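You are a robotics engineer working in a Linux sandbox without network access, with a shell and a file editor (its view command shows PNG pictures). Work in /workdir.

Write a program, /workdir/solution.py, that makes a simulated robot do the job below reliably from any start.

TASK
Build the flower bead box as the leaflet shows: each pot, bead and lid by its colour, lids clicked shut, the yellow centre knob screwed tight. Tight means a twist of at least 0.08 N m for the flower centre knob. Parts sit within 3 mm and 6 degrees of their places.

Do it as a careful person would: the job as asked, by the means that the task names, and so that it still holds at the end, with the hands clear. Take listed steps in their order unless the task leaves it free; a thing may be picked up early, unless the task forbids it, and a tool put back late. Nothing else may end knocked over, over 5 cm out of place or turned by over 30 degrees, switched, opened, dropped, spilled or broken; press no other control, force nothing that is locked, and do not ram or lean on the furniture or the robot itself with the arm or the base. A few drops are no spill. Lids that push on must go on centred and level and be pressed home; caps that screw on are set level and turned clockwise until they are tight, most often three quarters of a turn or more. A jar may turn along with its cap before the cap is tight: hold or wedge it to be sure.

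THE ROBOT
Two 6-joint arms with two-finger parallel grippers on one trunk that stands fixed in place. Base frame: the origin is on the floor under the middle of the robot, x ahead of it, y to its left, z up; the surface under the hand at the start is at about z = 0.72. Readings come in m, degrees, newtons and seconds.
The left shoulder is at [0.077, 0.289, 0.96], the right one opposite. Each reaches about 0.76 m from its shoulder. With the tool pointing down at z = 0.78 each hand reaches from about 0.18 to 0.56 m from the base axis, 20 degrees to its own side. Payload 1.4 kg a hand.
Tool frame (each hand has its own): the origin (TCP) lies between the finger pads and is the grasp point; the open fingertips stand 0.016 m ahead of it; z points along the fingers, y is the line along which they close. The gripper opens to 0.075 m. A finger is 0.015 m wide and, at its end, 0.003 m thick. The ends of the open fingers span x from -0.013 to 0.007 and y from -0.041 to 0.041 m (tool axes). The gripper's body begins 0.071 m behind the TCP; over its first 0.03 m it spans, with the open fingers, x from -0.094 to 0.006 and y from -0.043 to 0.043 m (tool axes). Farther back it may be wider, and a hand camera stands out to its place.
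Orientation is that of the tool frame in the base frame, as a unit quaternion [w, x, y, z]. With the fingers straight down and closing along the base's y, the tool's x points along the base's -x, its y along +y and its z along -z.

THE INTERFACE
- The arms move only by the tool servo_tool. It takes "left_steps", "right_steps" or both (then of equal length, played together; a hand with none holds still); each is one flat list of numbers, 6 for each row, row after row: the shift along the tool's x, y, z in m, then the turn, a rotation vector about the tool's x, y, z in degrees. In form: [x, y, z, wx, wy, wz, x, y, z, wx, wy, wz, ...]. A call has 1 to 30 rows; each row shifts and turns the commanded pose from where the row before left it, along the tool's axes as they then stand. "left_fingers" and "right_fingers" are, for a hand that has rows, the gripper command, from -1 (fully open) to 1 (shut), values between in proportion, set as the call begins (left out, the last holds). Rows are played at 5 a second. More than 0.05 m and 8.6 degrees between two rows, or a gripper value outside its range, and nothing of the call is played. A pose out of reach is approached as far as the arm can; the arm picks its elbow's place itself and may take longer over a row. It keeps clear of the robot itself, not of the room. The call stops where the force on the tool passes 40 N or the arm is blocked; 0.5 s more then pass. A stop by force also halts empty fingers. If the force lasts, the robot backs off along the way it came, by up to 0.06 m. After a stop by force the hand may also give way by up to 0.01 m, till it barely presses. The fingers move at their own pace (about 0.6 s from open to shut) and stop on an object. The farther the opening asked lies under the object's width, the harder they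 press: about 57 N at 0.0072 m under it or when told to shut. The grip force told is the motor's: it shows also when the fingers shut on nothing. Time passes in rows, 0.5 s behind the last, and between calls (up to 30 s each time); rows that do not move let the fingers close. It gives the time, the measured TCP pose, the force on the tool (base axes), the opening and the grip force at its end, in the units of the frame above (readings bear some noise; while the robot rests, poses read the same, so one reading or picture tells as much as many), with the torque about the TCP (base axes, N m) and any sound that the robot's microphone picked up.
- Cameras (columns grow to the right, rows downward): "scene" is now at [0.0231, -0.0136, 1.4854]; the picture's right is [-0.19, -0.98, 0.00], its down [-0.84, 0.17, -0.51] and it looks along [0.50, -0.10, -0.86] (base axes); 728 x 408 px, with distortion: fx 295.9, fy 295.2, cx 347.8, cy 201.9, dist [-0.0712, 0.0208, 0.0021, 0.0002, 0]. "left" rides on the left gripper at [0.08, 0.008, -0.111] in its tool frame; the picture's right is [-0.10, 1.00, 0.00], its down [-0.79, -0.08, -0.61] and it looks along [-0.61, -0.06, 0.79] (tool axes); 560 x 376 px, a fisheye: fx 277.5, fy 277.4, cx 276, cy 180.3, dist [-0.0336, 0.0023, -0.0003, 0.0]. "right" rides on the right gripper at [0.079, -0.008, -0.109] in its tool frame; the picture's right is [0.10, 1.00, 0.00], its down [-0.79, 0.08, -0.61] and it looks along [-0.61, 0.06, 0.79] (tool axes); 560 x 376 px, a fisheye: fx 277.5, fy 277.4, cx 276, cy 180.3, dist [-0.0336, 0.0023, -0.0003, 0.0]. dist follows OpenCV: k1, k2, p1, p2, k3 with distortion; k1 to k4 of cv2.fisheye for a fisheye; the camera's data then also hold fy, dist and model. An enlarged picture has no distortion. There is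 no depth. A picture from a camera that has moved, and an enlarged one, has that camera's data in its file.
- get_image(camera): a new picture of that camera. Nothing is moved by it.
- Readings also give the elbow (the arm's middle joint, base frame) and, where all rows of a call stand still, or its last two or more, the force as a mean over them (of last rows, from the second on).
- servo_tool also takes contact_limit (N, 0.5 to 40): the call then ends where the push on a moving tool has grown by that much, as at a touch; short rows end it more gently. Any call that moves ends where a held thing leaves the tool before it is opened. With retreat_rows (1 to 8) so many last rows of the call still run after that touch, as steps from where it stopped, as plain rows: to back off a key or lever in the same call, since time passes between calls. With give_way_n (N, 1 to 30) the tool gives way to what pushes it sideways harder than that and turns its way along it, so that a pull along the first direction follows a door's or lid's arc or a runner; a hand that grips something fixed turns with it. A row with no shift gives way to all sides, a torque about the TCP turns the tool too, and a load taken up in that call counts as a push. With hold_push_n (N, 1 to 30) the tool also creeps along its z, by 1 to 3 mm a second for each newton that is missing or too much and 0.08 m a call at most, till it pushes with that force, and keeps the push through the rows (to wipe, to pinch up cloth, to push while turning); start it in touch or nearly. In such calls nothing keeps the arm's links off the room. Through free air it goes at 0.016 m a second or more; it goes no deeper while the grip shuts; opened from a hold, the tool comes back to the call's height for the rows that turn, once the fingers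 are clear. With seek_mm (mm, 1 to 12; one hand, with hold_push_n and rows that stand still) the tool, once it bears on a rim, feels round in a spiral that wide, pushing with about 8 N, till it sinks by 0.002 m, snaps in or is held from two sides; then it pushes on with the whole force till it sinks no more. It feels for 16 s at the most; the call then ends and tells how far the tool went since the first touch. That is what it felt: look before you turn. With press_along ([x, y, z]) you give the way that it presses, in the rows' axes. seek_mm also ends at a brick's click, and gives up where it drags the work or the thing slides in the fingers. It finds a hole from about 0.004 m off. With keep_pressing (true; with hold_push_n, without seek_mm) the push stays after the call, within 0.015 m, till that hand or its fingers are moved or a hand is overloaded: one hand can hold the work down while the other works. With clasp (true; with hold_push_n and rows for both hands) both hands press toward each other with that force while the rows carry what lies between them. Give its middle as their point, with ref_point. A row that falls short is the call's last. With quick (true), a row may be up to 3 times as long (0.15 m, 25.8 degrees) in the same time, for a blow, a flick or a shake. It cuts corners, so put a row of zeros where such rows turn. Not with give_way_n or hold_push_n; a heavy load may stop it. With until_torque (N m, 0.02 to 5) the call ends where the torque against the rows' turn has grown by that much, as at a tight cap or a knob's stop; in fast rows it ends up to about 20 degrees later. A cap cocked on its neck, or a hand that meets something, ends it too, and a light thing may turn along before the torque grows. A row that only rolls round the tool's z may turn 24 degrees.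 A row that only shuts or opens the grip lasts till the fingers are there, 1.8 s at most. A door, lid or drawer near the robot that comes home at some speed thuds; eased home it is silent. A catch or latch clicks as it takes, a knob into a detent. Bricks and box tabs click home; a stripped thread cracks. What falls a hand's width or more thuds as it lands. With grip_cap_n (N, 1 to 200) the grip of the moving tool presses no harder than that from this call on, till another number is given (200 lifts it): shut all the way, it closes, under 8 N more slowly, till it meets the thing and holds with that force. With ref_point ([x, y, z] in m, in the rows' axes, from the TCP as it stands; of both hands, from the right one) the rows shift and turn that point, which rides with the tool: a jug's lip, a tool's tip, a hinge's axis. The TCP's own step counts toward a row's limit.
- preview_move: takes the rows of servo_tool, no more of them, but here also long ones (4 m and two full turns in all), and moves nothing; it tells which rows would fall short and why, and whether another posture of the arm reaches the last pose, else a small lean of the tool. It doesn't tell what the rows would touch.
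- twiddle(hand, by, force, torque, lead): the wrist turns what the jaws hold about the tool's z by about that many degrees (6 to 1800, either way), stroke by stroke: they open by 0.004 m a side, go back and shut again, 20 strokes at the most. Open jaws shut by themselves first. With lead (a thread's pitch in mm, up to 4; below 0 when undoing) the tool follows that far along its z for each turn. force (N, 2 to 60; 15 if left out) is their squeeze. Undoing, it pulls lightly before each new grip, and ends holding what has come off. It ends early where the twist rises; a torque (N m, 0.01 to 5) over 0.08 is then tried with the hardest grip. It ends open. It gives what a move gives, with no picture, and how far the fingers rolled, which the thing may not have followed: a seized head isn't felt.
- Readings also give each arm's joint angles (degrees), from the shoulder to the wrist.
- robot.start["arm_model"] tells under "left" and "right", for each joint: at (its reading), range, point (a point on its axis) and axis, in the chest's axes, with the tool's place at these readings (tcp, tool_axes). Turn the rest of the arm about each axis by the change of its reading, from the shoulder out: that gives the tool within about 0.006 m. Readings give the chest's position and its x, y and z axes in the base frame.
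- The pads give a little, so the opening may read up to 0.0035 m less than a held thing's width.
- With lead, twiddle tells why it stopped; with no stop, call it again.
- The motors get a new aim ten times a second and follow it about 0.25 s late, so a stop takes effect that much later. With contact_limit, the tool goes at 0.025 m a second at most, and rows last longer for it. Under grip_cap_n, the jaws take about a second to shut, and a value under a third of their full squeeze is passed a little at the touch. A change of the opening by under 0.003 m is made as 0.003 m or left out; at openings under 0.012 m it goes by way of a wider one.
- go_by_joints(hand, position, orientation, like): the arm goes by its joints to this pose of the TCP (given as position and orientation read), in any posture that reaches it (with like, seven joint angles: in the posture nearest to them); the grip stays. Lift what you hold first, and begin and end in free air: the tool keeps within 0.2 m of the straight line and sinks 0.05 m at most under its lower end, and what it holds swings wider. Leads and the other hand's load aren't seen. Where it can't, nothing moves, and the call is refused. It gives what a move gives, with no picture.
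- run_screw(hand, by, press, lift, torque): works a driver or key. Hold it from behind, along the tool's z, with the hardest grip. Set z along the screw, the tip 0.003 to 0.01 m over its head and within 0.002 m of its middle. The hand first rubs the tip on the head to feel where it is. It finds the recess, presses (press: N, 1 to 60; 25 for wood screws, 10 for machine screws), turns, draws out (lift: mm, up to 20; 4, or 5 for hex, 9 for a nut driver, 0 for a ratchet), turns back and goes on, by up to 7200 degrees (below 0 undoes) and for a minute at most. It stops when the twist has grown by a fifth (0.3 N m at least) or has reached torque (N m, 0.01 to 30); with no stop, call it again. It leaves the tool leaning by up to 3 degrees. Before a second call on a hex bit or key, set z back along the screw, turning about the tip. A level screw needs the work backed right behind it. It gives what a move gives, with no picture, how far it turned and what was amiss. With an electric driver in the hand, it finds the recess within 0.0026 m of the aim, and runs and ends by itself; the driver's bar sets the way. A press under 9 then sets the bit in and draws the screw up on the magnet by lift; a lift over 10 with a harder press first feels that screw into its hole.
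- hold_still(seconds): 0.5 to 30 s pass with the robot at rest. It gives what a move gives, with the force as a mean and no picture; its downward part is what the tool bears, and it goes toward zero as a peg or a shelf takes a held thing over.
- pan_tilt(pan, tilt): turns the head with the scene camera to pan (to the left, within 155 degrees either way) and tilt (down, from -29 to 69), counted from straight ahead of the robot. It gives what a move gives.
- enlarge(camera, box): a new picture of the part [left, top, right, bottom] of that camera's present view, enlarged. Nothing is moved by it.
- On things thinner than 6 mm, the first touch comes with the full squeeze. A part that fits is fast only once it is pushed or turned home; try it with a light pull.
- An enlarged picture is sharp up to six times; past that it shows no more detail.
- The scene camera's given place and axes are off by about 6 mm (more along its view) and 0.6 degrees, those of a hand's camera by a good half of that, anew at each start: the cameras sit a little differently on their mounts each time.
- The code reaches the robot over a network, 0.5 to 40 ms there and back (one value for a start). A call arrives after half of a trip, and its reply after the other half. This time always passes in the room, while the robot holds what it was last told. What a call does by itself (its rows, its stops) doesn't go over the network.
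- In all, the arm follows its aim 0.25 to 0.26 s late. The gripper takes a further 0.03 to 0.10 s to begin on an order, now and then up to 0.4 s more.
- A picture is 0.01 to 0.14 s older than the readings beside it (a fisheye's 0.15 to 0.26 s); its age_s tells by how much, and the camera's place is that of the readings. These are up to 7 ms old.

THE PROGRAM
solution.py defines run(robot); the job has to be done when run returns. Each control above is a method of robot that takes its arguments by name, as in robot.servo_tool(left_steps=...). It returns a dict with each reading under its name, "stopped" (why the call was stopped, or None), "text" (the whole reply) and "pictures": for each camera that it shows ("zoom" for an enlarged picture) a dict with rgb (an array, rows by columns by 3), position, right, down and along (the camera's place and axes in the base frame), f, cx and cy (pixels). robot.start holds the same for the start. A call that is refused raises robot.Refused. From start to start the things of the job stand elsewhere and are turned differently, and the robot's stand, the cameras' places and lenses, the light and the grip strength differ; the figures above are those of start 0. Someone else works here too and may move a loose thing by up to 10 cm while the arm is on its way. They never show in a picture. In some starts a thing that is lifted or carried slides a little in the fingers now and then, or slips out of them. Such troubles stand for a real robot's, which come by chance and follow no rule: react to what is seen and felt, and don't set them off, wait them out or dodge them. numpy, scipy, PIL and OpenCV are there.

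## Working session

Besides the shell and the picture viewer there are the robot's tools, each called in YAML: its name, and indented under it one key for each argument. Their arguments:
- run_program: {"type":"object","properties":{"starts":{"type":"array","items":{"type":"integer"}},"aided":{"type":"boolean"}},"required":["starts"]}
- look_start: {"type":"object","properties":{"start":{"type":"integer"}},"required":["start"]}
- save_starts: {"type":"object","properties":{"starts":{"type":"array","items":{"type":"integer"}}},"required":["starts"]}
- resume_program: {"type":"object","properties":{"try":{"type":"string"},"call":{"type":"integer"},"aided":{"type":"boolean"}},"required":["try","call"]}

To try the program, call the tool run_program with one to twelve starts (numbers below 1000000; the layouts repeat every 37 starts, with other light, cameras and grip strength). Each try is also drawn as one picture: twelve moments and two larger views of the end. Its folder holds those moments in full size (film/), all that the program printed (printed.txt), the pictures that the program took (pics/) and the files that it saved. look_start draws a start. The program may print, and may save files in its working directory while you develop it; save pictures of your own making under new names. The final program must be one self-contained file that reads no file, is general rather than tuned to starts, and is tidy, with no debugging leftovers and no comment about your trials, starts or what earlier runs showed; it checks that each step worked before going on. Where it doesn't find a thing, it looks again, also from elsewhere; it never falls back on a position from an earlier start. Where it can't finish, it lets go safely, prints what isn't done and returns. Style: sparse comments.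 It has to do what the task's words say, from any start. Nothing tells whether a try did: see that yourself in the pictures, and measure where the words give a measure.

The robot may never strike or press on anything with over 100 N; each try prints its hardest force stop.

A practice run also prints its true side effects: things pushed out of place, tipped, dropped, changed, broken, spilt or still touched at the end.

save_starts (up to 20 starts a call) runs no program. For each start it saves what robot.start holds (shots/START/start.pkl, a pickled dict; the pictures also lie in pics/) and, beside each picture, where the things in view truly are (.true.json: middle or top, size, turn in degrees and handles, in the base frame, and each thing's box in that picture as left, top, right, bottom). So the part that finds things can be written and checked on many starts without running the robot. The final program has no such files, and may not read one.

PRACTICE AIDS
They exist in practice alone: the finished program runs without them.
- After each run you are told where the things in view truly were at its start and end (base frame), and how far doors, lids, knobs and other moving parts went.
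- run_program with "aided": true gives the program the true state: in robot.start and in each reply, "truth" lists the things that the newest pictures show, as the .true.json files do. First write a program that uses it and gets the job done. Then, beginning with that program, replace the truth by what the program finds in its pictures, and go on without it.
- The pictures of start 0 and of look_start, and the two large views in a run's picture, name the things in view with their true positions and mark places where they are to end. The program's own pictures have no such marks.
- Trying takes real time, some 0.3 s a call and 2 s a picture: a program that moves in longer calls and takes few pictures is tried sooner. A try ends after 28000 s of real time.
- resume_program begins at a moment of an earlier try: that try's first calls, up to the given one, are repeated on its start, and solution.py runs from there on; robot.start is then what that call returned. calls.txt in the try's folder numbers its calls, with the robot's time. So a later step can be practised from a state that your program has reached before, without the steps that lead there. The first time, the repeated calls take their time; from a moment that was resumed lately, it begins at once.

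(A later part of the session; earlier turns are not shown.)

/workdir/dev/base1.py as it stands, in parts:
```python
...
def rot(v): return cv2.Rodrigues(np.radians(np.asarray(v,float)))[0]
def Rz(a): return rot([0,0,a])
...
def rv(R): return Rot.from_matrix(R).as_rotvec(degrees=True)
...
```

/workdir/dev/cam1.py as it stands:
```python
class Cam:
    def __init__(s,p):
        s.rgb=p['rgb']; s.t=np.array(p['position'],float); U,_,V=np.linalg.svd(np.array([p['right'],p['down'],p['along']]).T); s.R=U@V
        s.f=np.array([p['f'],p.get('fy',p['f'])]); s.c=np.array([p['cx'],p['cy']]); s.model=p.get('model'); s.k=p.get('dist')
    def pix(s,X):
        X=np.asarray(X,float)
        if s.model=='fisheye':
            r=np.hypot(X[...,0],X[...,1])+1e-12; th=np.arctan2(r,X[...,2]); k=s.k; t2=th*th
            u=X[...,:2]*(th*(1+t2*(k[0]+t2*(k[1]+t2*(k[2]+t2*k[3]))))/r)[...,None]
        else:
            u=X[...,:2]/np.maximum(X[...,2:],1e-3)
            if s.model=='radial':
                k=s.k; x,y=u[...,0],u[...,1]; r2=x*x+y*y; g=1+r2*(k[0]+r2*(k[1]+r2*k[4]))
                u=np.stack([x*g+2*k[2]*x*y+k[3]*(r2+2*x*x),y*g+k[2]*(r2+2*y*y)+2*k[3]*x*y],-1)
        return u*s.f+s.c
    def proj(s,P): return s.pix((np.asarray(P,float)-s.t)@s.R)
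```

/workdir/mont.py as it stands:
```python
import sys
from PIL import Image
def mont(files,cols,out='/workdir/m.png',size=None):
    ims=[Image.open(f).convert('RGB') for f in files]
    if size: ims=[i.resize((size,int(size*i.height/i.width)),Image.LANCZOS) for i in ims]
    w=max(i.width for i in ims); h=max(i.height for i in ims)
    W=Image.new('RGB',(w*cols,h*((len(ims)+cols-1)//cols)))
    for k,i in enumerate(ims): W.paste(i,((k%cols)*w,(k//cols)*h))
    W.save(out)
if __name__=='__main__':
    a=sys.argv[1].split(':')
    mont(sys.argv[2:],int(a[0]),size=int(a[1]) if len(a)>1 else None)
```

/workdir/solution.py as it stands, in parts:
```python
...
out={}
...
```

run_program:
  starts: [3]
  aided: true

```text
start 3: the program ran to its end; ended at 73 s after 78 calls; force stops 0; side effects: none; picture: runs/007_start3/film.png
truly, at the start (base frame, m): flower box foot middle [0.526, -0.08, 0.751], turned -90.0 degrees; round bead middle [0.286, 0.045, 0.728], turned -175.0 degrees; petal pot middle [0.45, 0.203, 0.738], turned -120.0 degrees; petal pot middle [0.533, 0.233, 0.738], turned 77.0 degrees; round bead middle [0.371, -0.31, 0.728], turned -26.0 degrees; round bead middle [0.435, -0.195, 0.734], turned -90.0 degrees; petal pot middle [0.539, 0.162, 0.738], turned -105.0 degrees; petal pot middle [0.539, 0.073, 0.738], turned -70.0 degrees; round bead middle [0.453, 0.037, 0.734], turned 39.0 degrees; petal pot middle [0.43, 0.308, 0.738], turned 166.0 degrees; round bead middle [0.374, 0.189, 0.728], turned -75.0 degrees; petal lid middle [0.449, -0.307, 0.738], turned -75.0 degrees; petal lid middle [0.535, -0.412, 0.738], turned -125.0 degrees; petal lid middle [0.539, -0.234, 0.738], turned -100.0 degrees; petal lid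 middle [0.54, -0.323, 0.738], turned -65.0 degrees; petal lid middle [0.449, -0.388, 0.738], turned -110.0 degrees
truly, at the end (base frame, m): flower box foot middle [0.526, -0.08, 0.751], turned -90.0 degrees; round bead middle [0.286, 0.045, 0.728], turned -175.0 degrees; petal pot middle [0.45, 0.203, 0.738], turned -120.0 degrees; petal pot middle [0.533, 0.233, 0.738], turned 77.0 degrees; round bead middle [0.371, -0.31, 0.728], turned -26.0 degrees; round bead middle [0.435, -0.195, 0.734], turned -90.0 degrees; petal pot middle [0.539, 0.162, 0.738], turned -105.0 degrees; petal pot middle [0.539, 0.073, 0.738], turned -70.0 degrees; round bead middle [0.453, 0.037, 0.734], turned 39.0 degrees; petal pot middle [0.43, 0.308, 0.738], turned 166.0 degrees; round bead middle [0.374, 0.189, 0.728], turned -75.0 degrees; petal lid middle [0.449, -0.307, 0.738], turned -75.0 degrees; petal lid middle [0.535, -0.412, 0.738], turned -125.0 degrees; petal lid middle [0.539, -0.234, 0.738], turned -100.0 degrees; petal lid middle [0.54, -0.323, 0.738], turned -65.0 degrees; petal lid middle [0.449, -0.388, 0.738], turned -110.0 degrees
68.   91.5] [207, 31, 328, 151] 1088.7 (560, 560, 3)
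view right t 42.5 err mm [-0.1 -0.6  3.7] qc-q [-0.2   1.04 -0.73  0.64 -0.76 -1.02] q [ -1.82  29.38 107.63  32.35  73.18 -59.5 ] tau [ 0.25  0.46  1.62  1.1  -0.07  0.26] gap 0.0749 
lid2 [268.4795  79.8485] [270.   79.5] [211, 20, 328, 138] 1067.6 (560, 560, 3)
view right t 48.0 err mm [-1.1  4.2  5.3] qc-q [-0.51  1.6  -1.5   0.87  0.27  0.81] q [-7.88 43.58 85.19 50.26 89.73 50.79] tau [ 0.79  1.06  2.87  2.1  -0.26 -0.39] gap 0.0749 
lid3 [264.7555  86.2344] [264.5  90.5] [206, 32, 322, 148] 1121.3 (560, 560, 3)
view right t 51.9 err mm [2.  2.8 7.7] qc-q [-0.32  1.64 -1.16  0.65  0.01 -0.98] q [-18.33  56.98  59.71  62.2   89.99 -17.68] tau [ 0.02  1.92  3.58  2.83 -0.1   0.25] gap 0.0749 
knob0 [263.1231  75.6299] [245.  75.] [187, 17, 302, 132] 1048.3 (560, 560, 3)
view right t 55.2 err mm [-1.8  2.1 -8.3] qc-q [-0.44 -1.49  0.72 -0.75 -0.93 -0.95] q [-25.53  27.05 120.31   1.99  76.38 -20.81] tau [-0.04 -0.09 -2.04 -1.28  0.13 -0.01] gap 0.0749 
knob1 [261.3713  96.0598] [242.  95.] [181, 34, 302, 155] 1058.8 (560, 560, 3)
view right t 60.1 err mm [0.6 0.9 9. ] qc-q [-0.02  1.62 -1.07  0.55  0.34  0.86] q [26.19 58.74 46.01 62.17 89.91  0.28] tau [ 0.02  2.57  4.17  3.61 -0.03 -0.06] gap 0.0749 
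foot0 [265.339   80.8232] [275.5  71. ] [155, 0, 395, 191] 494.0 (560, 560, 3)
footc0 [265.3389  80.9154] [277.   71.5] [236, 31, 317, 111] 1579.6 (560, 560, 3)
footd0 [265.3389  80.9154] [299.9485  14.1288] [254, 0, 345, 60] 1400.3 (560, 560, 3)
view right t 63.8 err mm [ -3.3  -2.3 -10.8] qc-q [ 0.18 -1.5   0.48 -0.94  0.44  0.58] q [ 26.37  29.45 113.56  -1.03  90.55   0.6 ] tau [-0.5   0.37 -1.32 -0.89  0.12 -0.07] gap 0.0749 
foot1 [263.9608 112.1172] [263.9608 112.1172] [141, 0, 386, 234] 479.9 (560, 560, 3)
footc1 [263.9494 112.0702] [263.9494 112.0702] [223, 71, 304, 152] 1738.3 (560, 560, 3)
footd1 [263.951  112.0582] [304.2776  21.806 ] [257, 0, 350, 68] 1364.1 (560, 560, 3)
view right t 67.8 err mm [-2.2  1.7  6.6] qc-q [-0.56  1.49 -1.14  0.54 -0.97 -0.87] q [ 21.41  43.15  76.91  42.11  72.33 -45.49] tau [ 0.73  1.61  3.36  2.41 -0.19  0.46] gap 0.0749 
foot2 [264.995   84.8613] [275.   71.5] [153, 0, 396, 192] 486.5 (560, 560, 3)
view right t 72.5 err mm [-0.7 -2.   5.8] qc-q [ 0.33  1.39 -1.21  0.57  0.67  0.9 ] q [ 30.66  46.54  71.04  45.32 108.5   47.3 ] tau [-0.62  1.39  3.51  2.78  0.14 -0.47] gap 0.0749 
foot3 [267.2323  87.5488] [278.5  70. ] [157, 0, 399, 190] 489.0 (560, 560, 3)
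```

```bash
cd /workdir/runs/007_start3; python3 ../../mont.py 3 pot0.png pot1.png pot2.png bead0.png bead1.png bead2.png lid0.png lid1.png lid2.png; cp /workdir/m.png /workdir/m1.png;  python3 ../../mont.py 3 knob0.png knob1.png foot0.png footc0.png footd0.png foot1.png footc1.png footd1.png foot2.png
```

```text
(no output)
```

View /workdir/m1.png

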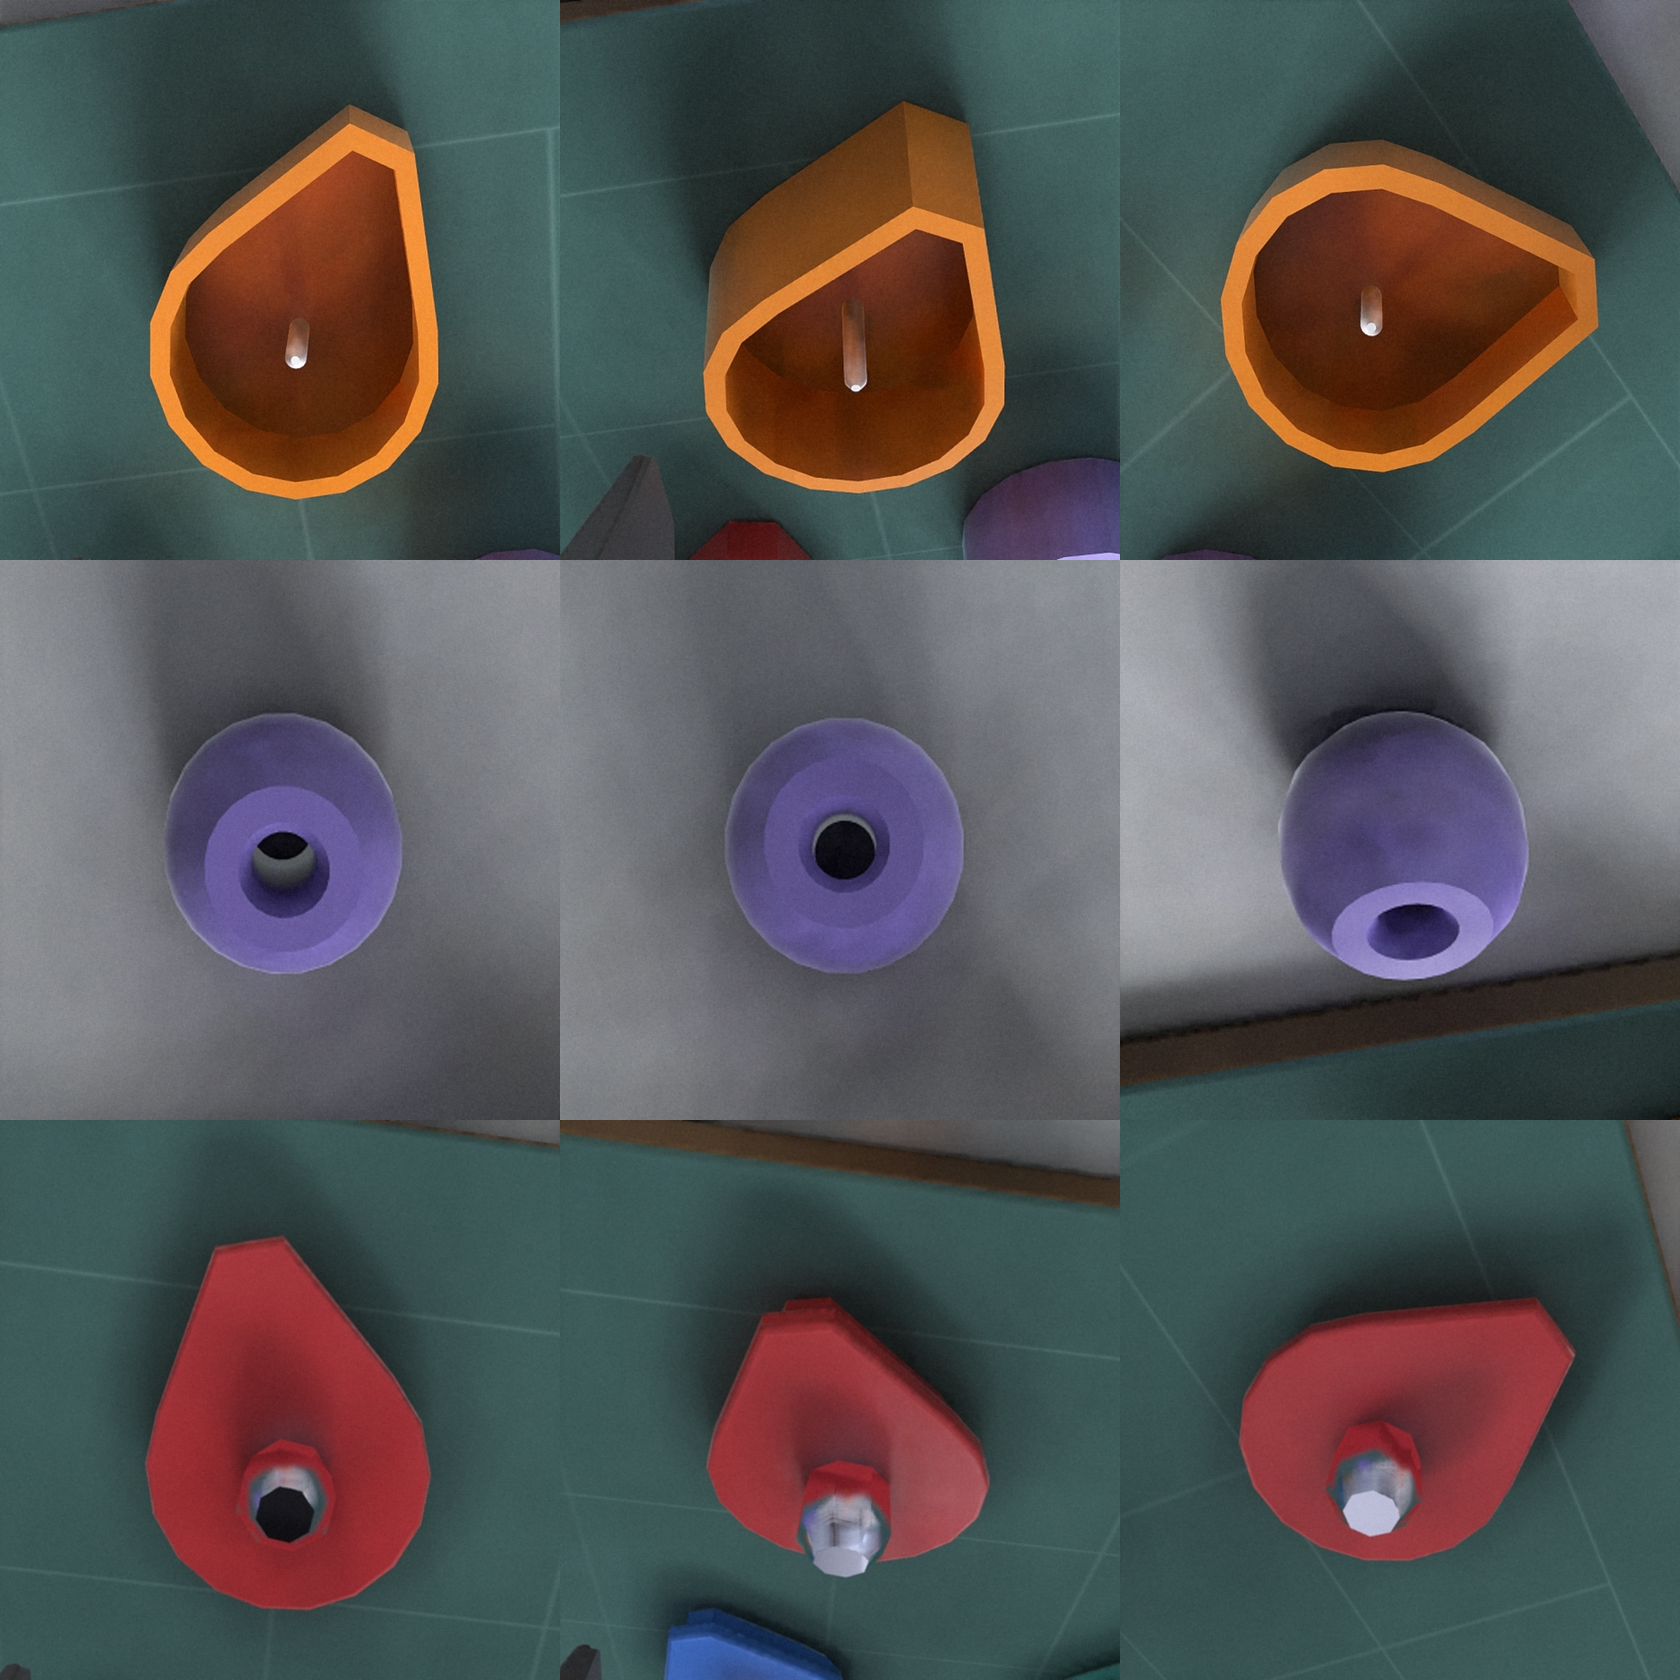

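View /workdir/m.png

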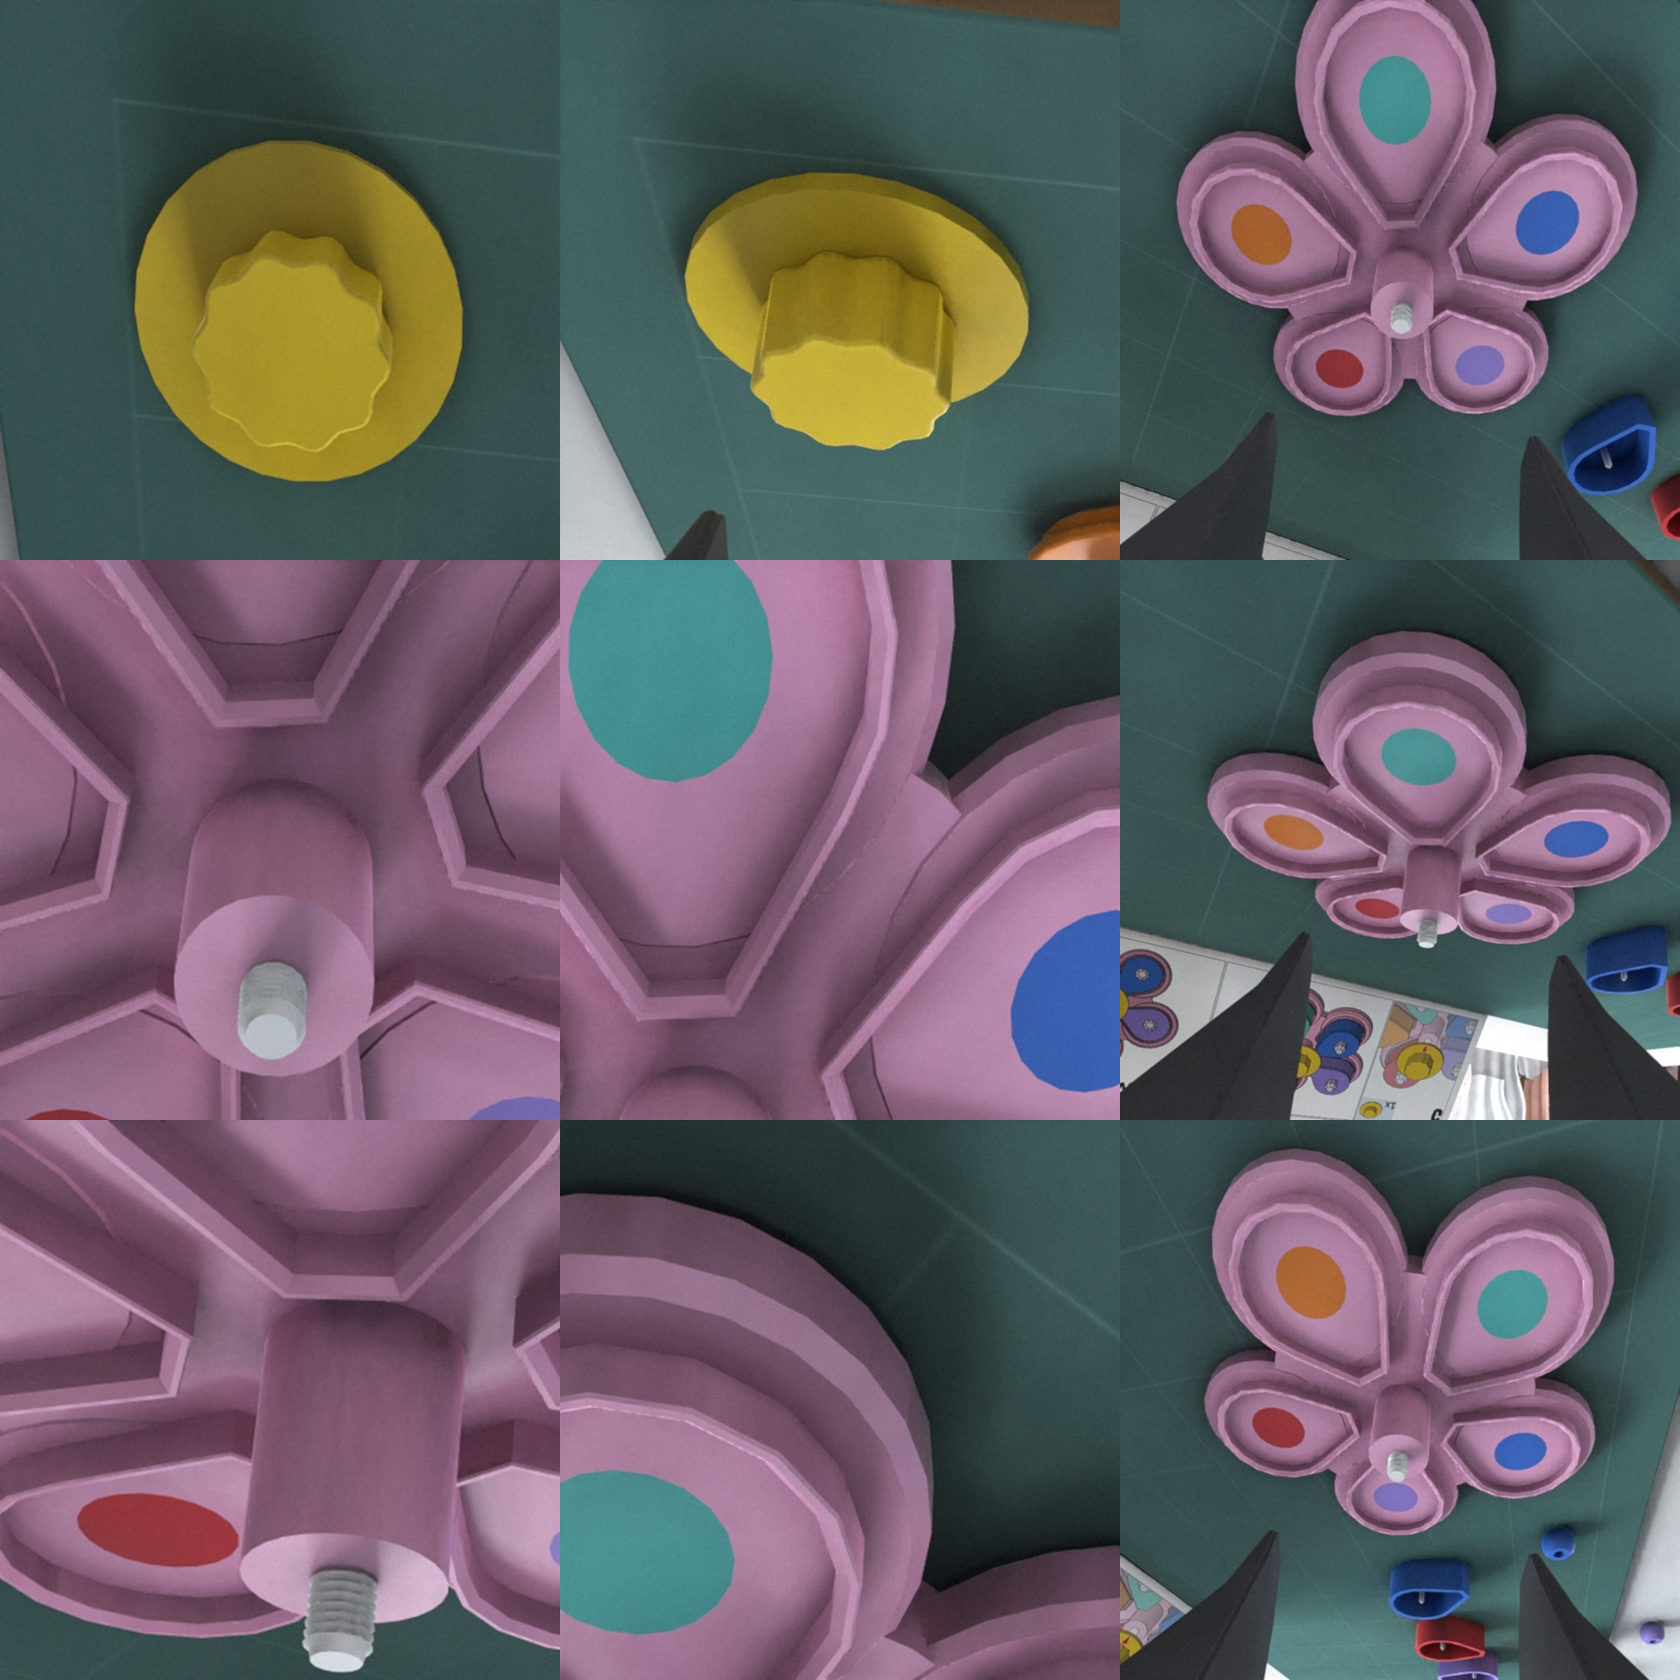

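```bash
cd /workdir; cat > rect.py <<'E'
exec(open('dev/base1.py').read()); exec(open('dev/cam1.py').read())
D=pickle.load(open('runs/007_start3/out.pkl','rb'))
def rect(n,c,yaw,z,half,s=10,grid=5):
    C=Cam(D[n]); k=int(half*s*2); g=(np.arange(k)-k/2)/s/1000
    X,Y=np.meshgrid(g,-g); P=np.stack([X,Y,0*X],-1)@Rz(yaw).T+[c[0],c[1],z]
    uv=C.proj(P).astype(np.float32); im=cv2.remap(C.rgb,uv[...,0],uv[...,1],cv2.INTER_CUBIC)
    im=np.clip(im*1.3,0,255).astype(np.uint8)
    for a in range(-int(half//grid)*grid,int(half)+1,grid):
        for b in range(-int(half//grid)*grid,int(half)+1,grid):
            cv2.circle(im,(int(k/2+a*s),int(k/2+b*s)),2 if a*b==0 else 1,(255,255,255) if a*b else (0,255,255),-1)
    return im
if __name__=='__main__':
    T=D['pot0_full']['truth']; print([t for t in T if 'pot' in t['name']])
    a=rect('pot0',[0.458,0.232],-119,0.75,40); b=rect('lid0',[0.449,-0.307],-75,0.734,40)
    c=rect('foot0',[0.526,-0.08],-90,0.738,100,8,10)
    Image.fromarray(np.vstack([np.hstack([a,b]),c])[:2200]).save('m.png')
E
python3 rect.py
```

```text
[{'name': 'petal pot', 'centre': [0.45, 0.203, 0.738], 'size': [0.046, 0.058, 0.024], 'yaw': -120.0, 'tilt': 0, 'foot_top_z': [0.726, 0.75]}, {'name': 'petal pot', 'centre': [0.533, 0.233, 0.738], 'size': [0.046, 0.058, 0.024], 'yaw': 77.0, 'tilt': 0, 'foot_top_z': [0.726, 0.75]}, {'name': 'petal pot', 'centre': [0.539, 0.162, 0.738], 'size': [0.046, 0.058, 0.024], 'yaw': -105.0, 'tilt': 0, 'foot_top_z': [0.726, 0.75]}, {'name': 'petal pot', 'centre': [0.539, 0.073, 0.738], 'size': [0.046, 0.058, 0.024], 'yaw': -70.0, 'tilt': 0, 'foot_top_z': [0.726, 0.75]}, {'name': 'petal pot', 'centre': [0.43, 0.308, 0.738], 'size': [0.046, 0.058, 0.024], 'yaw': 166.0, 'tilt': 0, 'foot_top_z': [0.726, 0.75]}]
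```

View /workdir/m.png

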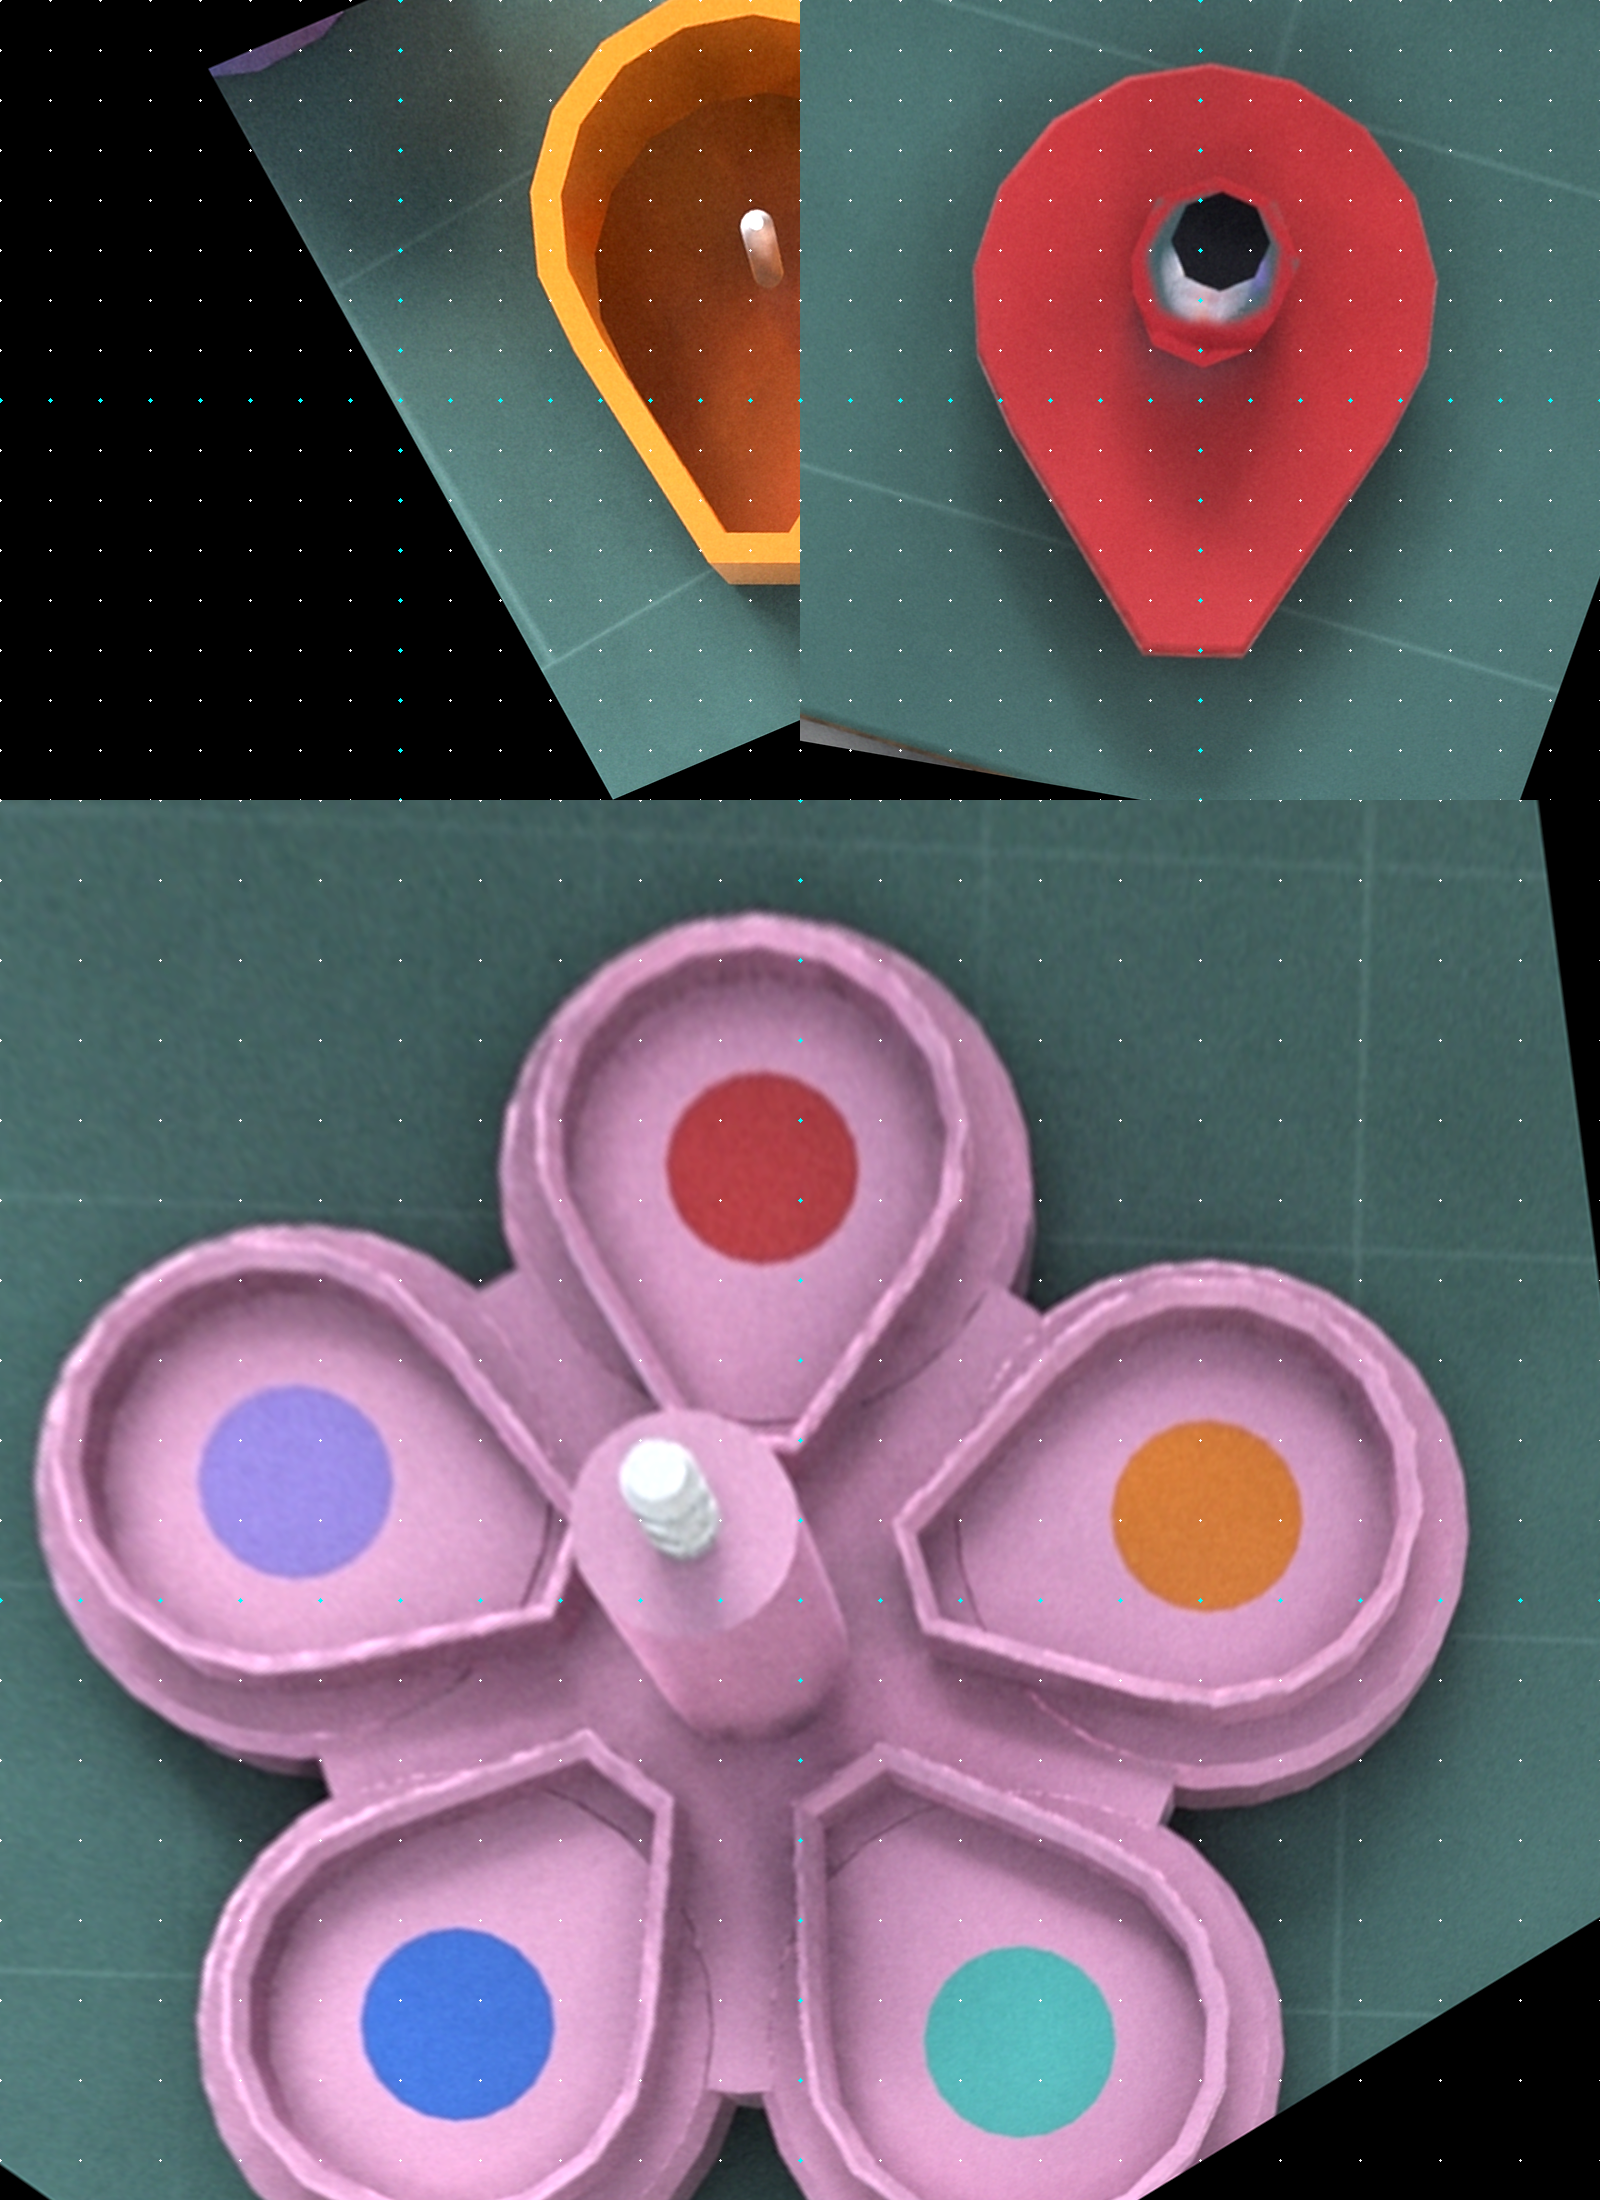

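```bash
cd /workdir; cat > dev/fit1.py <<'E'
UP=np.array([0,0,1.])
def pose(R=np.eye(3),p=(0,0,0)):
    T=np.eye(4); T[:3,:3]=R; T[:3,3]=p; return T
def inv(T): return pose(T[:3,:3].T,-T[:3,:3].T@T[:3,3])
def app(T,P): return np.asarray(P)@T[:3,:3].T+T[:3,3]
def unit(v): return v/(np.linalg.norm(v,axis=-1,keepdims=True)+1e-12)
def circle(r,n=40,c=(0,0)):
    a=np.arange(n)*2*np.pi/n; return np.c_[np.cos(a),np.sin(a)]*r+c
def normals(poly):
    d=unit(np.roll(poly,-1,0)-poly); return np.c_[d[:,1],-d[:,0]]
def grow(poly,d):
    n=normals(poly); m=np.roll(n,1,0)
    return poly+d*(n+m)/(1+(n*m).sum(1))[:,None]
def petal(R=0.023,step=21,tip=0.035,half=0.005):
    a=np.radians(np.arange(-6,7)*step)
    return np.vstack([np.c_[np.cos(a),np.sin(a)]*R,[[-tip,half],[-tip,-half]]])
# columns: point(3) tangent(3) outward(3) mode tag ; mode 0 always, 1 if wall faces the eye, 2 if wall faces away
def ring(poly,z,mode=0,step=0.002,tag=0,counts=None):
    out=[]; n=normals(poly)
    for i,(a,b) in enumerate(zip(poly,np.roll(poly,-1,0))):
        k=max(1,int(round(np.linalg.norm(b-a)/step))) if counts is None else counts[i]
        for t in (np.arange(k)+0.5)/k: out.append([*(a+t*(b-a)),z,*unit(b-a),0,*n[i],0,mode,tag])
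    return np.array(out)
def solid(poly,z0,z1):
    n=normals(poly); return np.vstack([np.c_[n,0*n[:,0],-(n*poly).sum(1)],[[0,0,1,-z1],[0,0,-1,z0]]])
def hidden(P,eye,planes,margin=0.0002):
    a=P@planes[:,:3].T+planes[:,3]+margin; b=planes[:,:3]@eye+planes[:,3]+margin
    t=a/np.where(np.abs(a-b)<1e-12,1e-12,a-b)
    lo=np.where(a>0,np.where(b>0,2,t),0).max(1); hi=np.where((a<=0)&(b>0),t,1).min(1)
    return lo<hi
def sample(img,uv):
    sh=uv.shape[:-1]; m=uv.reshape(sh[0],-1,2).astype(np.float32)
    return cv2.remap(img,m[...,0],m[...,1],cv2.INTER_LINEAR,borderMode=cv2.BORDER_REPLICATE).reshape(*sh,-1)
def visible(C,T,E,solids=()):
    eye=app(inv(T),C.t); face=((eye-E[:,:3])*E[:,6:9]).sum(1)/np.linalg.norm(eye-E[:,:3],axis=1)
    ok=(E[:,9]==0)|((E[:,9]==1)&(face>0.05))|((E[:,9]==2)&(face<0))
    for s in solids: ok&=~hidden(E[:,:3],eye,s)
    uv=C.proj(app(T,E[:,:3])); h,w=C.rgb.shape[:2]
    return ok&(uv>3).all(1)&(uv[:,0]<w-4)&(uv[:,1]<h-4)
def search(C,T,E,reach):
    if not hasattr(C,'img'): C.img=cv2.GaussianBlur(C.rgb.astype(np.float32),(0,0),0.9)
    P=app(T,E[:,:3]); uv=C.proj(P); t=unit(C.proj(P+1e-4*E[:,3:6]@T[:3,:3].T)-uv); n=np.c_[t[:,1],-t[:,0]]
    s=np.arange(-reach-2,reach+3)
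    prof=sample(C.img,uv[:,None,None]+s[None,:,None,None]*n[:,None,None]+np.array([-3,-1.5,0,1.5,3])[None,None,:,None]*t[:,None,None]).mean(2)
    g=np.linalg.norm(prof[:,2:]-prof[:,:-2],axis=2)/2
    a,b,c=g[:,:-2],g[:,1:-1],g[:,2:]
    off=s[2:-2]+0.5*(a-c)/np.minimum(a-2*b+c,-1e-6)
    return uv,n,np.where((b>=a)&(b>c),off,1e3),np.where((b>=a)&(b>c),b,0)
def fit(C,T,E,solids=(),sig=(12,8,5,3,2,1.5,1),prior=(0.02,10),ret=False):
    T0=T.copy(); W=np.r_[[1/prior[0]]*3,[1/np.radians(prior[1])]*3]
    for sg in sig:
        V=E[visible(C,T,E,solids)]
        uv,n,off,g=search(C,T,V,int(2.5*sg+1)); base=(uv*n).sum(1); st=g*g/(g*g+9)
        for it in range(3):
            P=app(T,V[:,:3]); u=C.proj(P); r=off+(base-(u*n).sum(1))[:,None]
            k=(st*np.exp(-0.5*(r/sg)**2)).argmax(1); i=np.arange(len(V)); r=r[i,k]; w=st[i,k]/(1+(r/sg*1.5)**2)**2
            G=np.stack([((C.proj(P+d*1e-5)-u)*n).sum(1)*1e5 for d in np.eye(3)],1); J=np.c_[G,np.cross(P-T[:3,3],G)]
            H=(J*w[:,None]).T@J/sg**2/4; e=np.r_[T0[:3,3]-T[:3,3],np.radians(rv(T0[:3,:3]@T[:3,:3].T))]
            d=np.linalg.solve(H+np.diag(W*W),J.T@(w*r)/sg**2/4+W*W*e)
            T=pose(rot(np.degrees(d[3:]))@T[:3,:3],T[:3,3]+d[:3])
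    good=(np.abs(r)<1.5)&(st[i,k]>0.2)
    if ret: return T,good.mean(),(visible,V,u+r[:,None]*n,n,w)
    return T,good.mean()
def coarse(C,T,E,solids=(),reach=60,yaws=(0,),scales=(1,)):
    if not hasattr(C,'grad'):
        im=cv2.GaussianBlur(cv2.resize(C.rgb,None,fx=0.25,fy=0.25,interpolation=cv2.INTER_AREA).astype(np.float32),(0,0),0.6)
        gx,gy=cv2.Sobel(im,-1,1,0)/8,cv2.Sobel(im,-1,0,1)/8
        C.grad=np.stack([np.linalg.norm(gx*np.cos(a)+gy*np.sin(a),axis=2) for a in np.arange(12)*np.pi/12]); C.grad=C.grad/(C.grad+6); C.grad-=C.grad.mean(0)*0.8
    k=reach//4; G=np.pad(C.grad,((0,0),(k,k+1),(k,k+1))); best=(-1e9,)
    for y in yaws:
        for sc in scales:
            Ty=pose(T[:3,:3]@Rz(y),C.t+(T[:3,3]-C.t)*sc); V=E[visible(C,Ty,E,solids)]; P=app(Ty,V[:,:3]); uv=C.proj(P); t=C.proj(P+1e-4*V[:,3:6]@Ty[:3,:3].T)-uv
            b=np.round(np.arctan2(-t[:,0],t[:,1])/np.pi*12).astype(int)%12; ij=np.round((uv-1.5)/4).astype(int)
            S=sum(G[b[i],ij[i,1]:ij[i,1]+2*k+1,ij[i,0]:ij[i,0]+2*k+1] for i in range(len(V)))
            v,u=np.unravel_index(S.argmax(),S.shape)
            if S.max()>best[0]:
                z=(Ty[:3,3]-C.t)@C.R[:,2]; Ty[:3,3]+=C.R[:,:2]@(np.array([u-k,v-k])*4/C.f)*z; best=(S.max(),Ty)
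    return best[1]
def draw(C,T,E,solids=(),s=2,im=None,col=(255,255,0)):
    if im is None: im=cv2.resize(C.rgb,None,fx=s,fy=s,interpolation=cv2.INTER_CUBIC)
    for u in C.proj(app(T,E[visible(C,T,E,solids),:3])): cv2.circle(im,(int((u[0]+0.5)*s*4-2),int((u[1]+0.5)*s*4-2)),4,col,-1,cv2.LINE_AA,2)
    return im
E
cat > geo.py <<'E'
for f in ['base1','cam1','fit1']: exec(open(f'dev/{f}.py').read())
from scipy.optimize import least_squares
D=pickle.load(open('runs/007_start3/out.pkl','rb'))
PC=[4]*12+[12,5,12]
def pot(x):
    o=petal(x[0]/1e3,x[1],x[2]/1e3,x[3]/1e3)
    return np.vstack([ring(o,0.024,0,tag=0,counts=PC),ring(grow(o,-x[4]/1e3),0.024,0,tag=1,counts=PC),ring(o,0.024-x[5]/1e3,1,tag=2,counts=PC)]),[]
def shapefit(model,x,free,names,T0,coarse_kw={},rounds=3):
    x=np.array(x,float); Cs=[Cam(D[n]) for n in names]; E,S=model(x)
    Ts=[coarse(C,T0,E,S,**coarse_kw) for C in Cs]
    for rd in range(rounds):
        E,S=model(x); E=np.c_[E,np.arange(len(E))]; M=[]
        for i,C in enumerate(Cs):
            Ts[i],q,m=fit(C,Ts[i],E,S,sig=(6,4,3,2,1.5) if rd==0 else (3,2,1.5),ret=True); M.append(m); print(names[i],round(q,2),end=' ')
        def mk(v,i): d=v[len(free)+6*i:][:6]; return pose(rot(d[3:])@Ts[i][:3,:3],Ts[i][:3,3]+d[:3]/1e3)
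        def res(v):
            y=x.copy(); y[free]=v[:len(free)]; E2,_=model(y)
            return np.concatenate([((C.proj(app(mk(v,i),E2[M[i][1][:,-1].astype(int),:3]))-M[i][2])*M[i][3]).sum(1)*np.sqrt(M[i][4]) for i,C in enumerate(Cs)]+[(v[:len(free)]-x[free])*0.3])
        r=least_squares(res,np.r_[x[free],np.zeros(6*len(Cs))],loss='soft_l1'); x[free]=r.x[:len(free)]; Ts=[mk(r.x,i) for i in range(len(Cs))]
        print('\n',np.round(x,2),np.std(r.fun))
    for n,T in zip(names,Ts): print(n,'dp',np.round((T[:3,3]-T0[:3,3])*1e3,1),'dr',np.round(rv(T[:3,:3]@T0[:3,:3].T),2))
    E,S=model(x)
    return x,Ts,[draw(C,T,E,S) for C,T in zip(Cs,Ts)]
def truth(c,yaw,z,off=0.006): R=Rz(yaw+90); return pose(R,np.array([c[0],c[1],z])+R@[off,0,0])
def save(ims,cols=2):
    while len(ims)%cols: ims.append(0*ims[0])
    Image.fromarray(np.vstack([np.hstack(ims[i:i+cols]) for i in range(0,len(ims),cols)])).save('m.png')
if __name__=='__main__':
    x,Ts,ims=shapefit(pot,[23,21,35,5,3,24],[1,2,3,4,5],[f'pot{i}' for i in range(5)],truth((0.45,0.203),-120,0.726))
    save(ims[:2])
E
python3 geo.py
```

```text
pot0 1.0 pot1 0.96 pot2 0.99 pot3 0.61 pot4 0.46 
 [23.   21.   34.99  4.99  3.06 23.21] 0.19363905787011668
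pot0 1.0 pot1 1.0 pot2 0.99 pot3 0.74 pot4 0.49 
 [23.   21.   34.98  5.01  3.08 23.03] 0.15874268738900837
pot0 1.0 pot1 1.0 pot2 0.99 pot3 0.95 pot4 0.48 
 [23.   21.01 34.98  5.02  3.08 22.98] 0.13414979652560008
pot0 dp [ 4.9 -9.1 -3.5] dr [-1.93 -4.1   1.07]
pot1 dp [  7.3 -10.2   6.7] dr [-2.51 -4.55  0.66]
pot2 dp [ 7.3 -3.7 -0.4] dr [-1.35 -3.99  1.38]
pot3 dp [  2.8 -12.4  -2.6] dr [-3.15 -3.8   0.86]
pot4 dp [-1.8 -6.4  3.8] dr [-1.35  3.22 -1.36]
```

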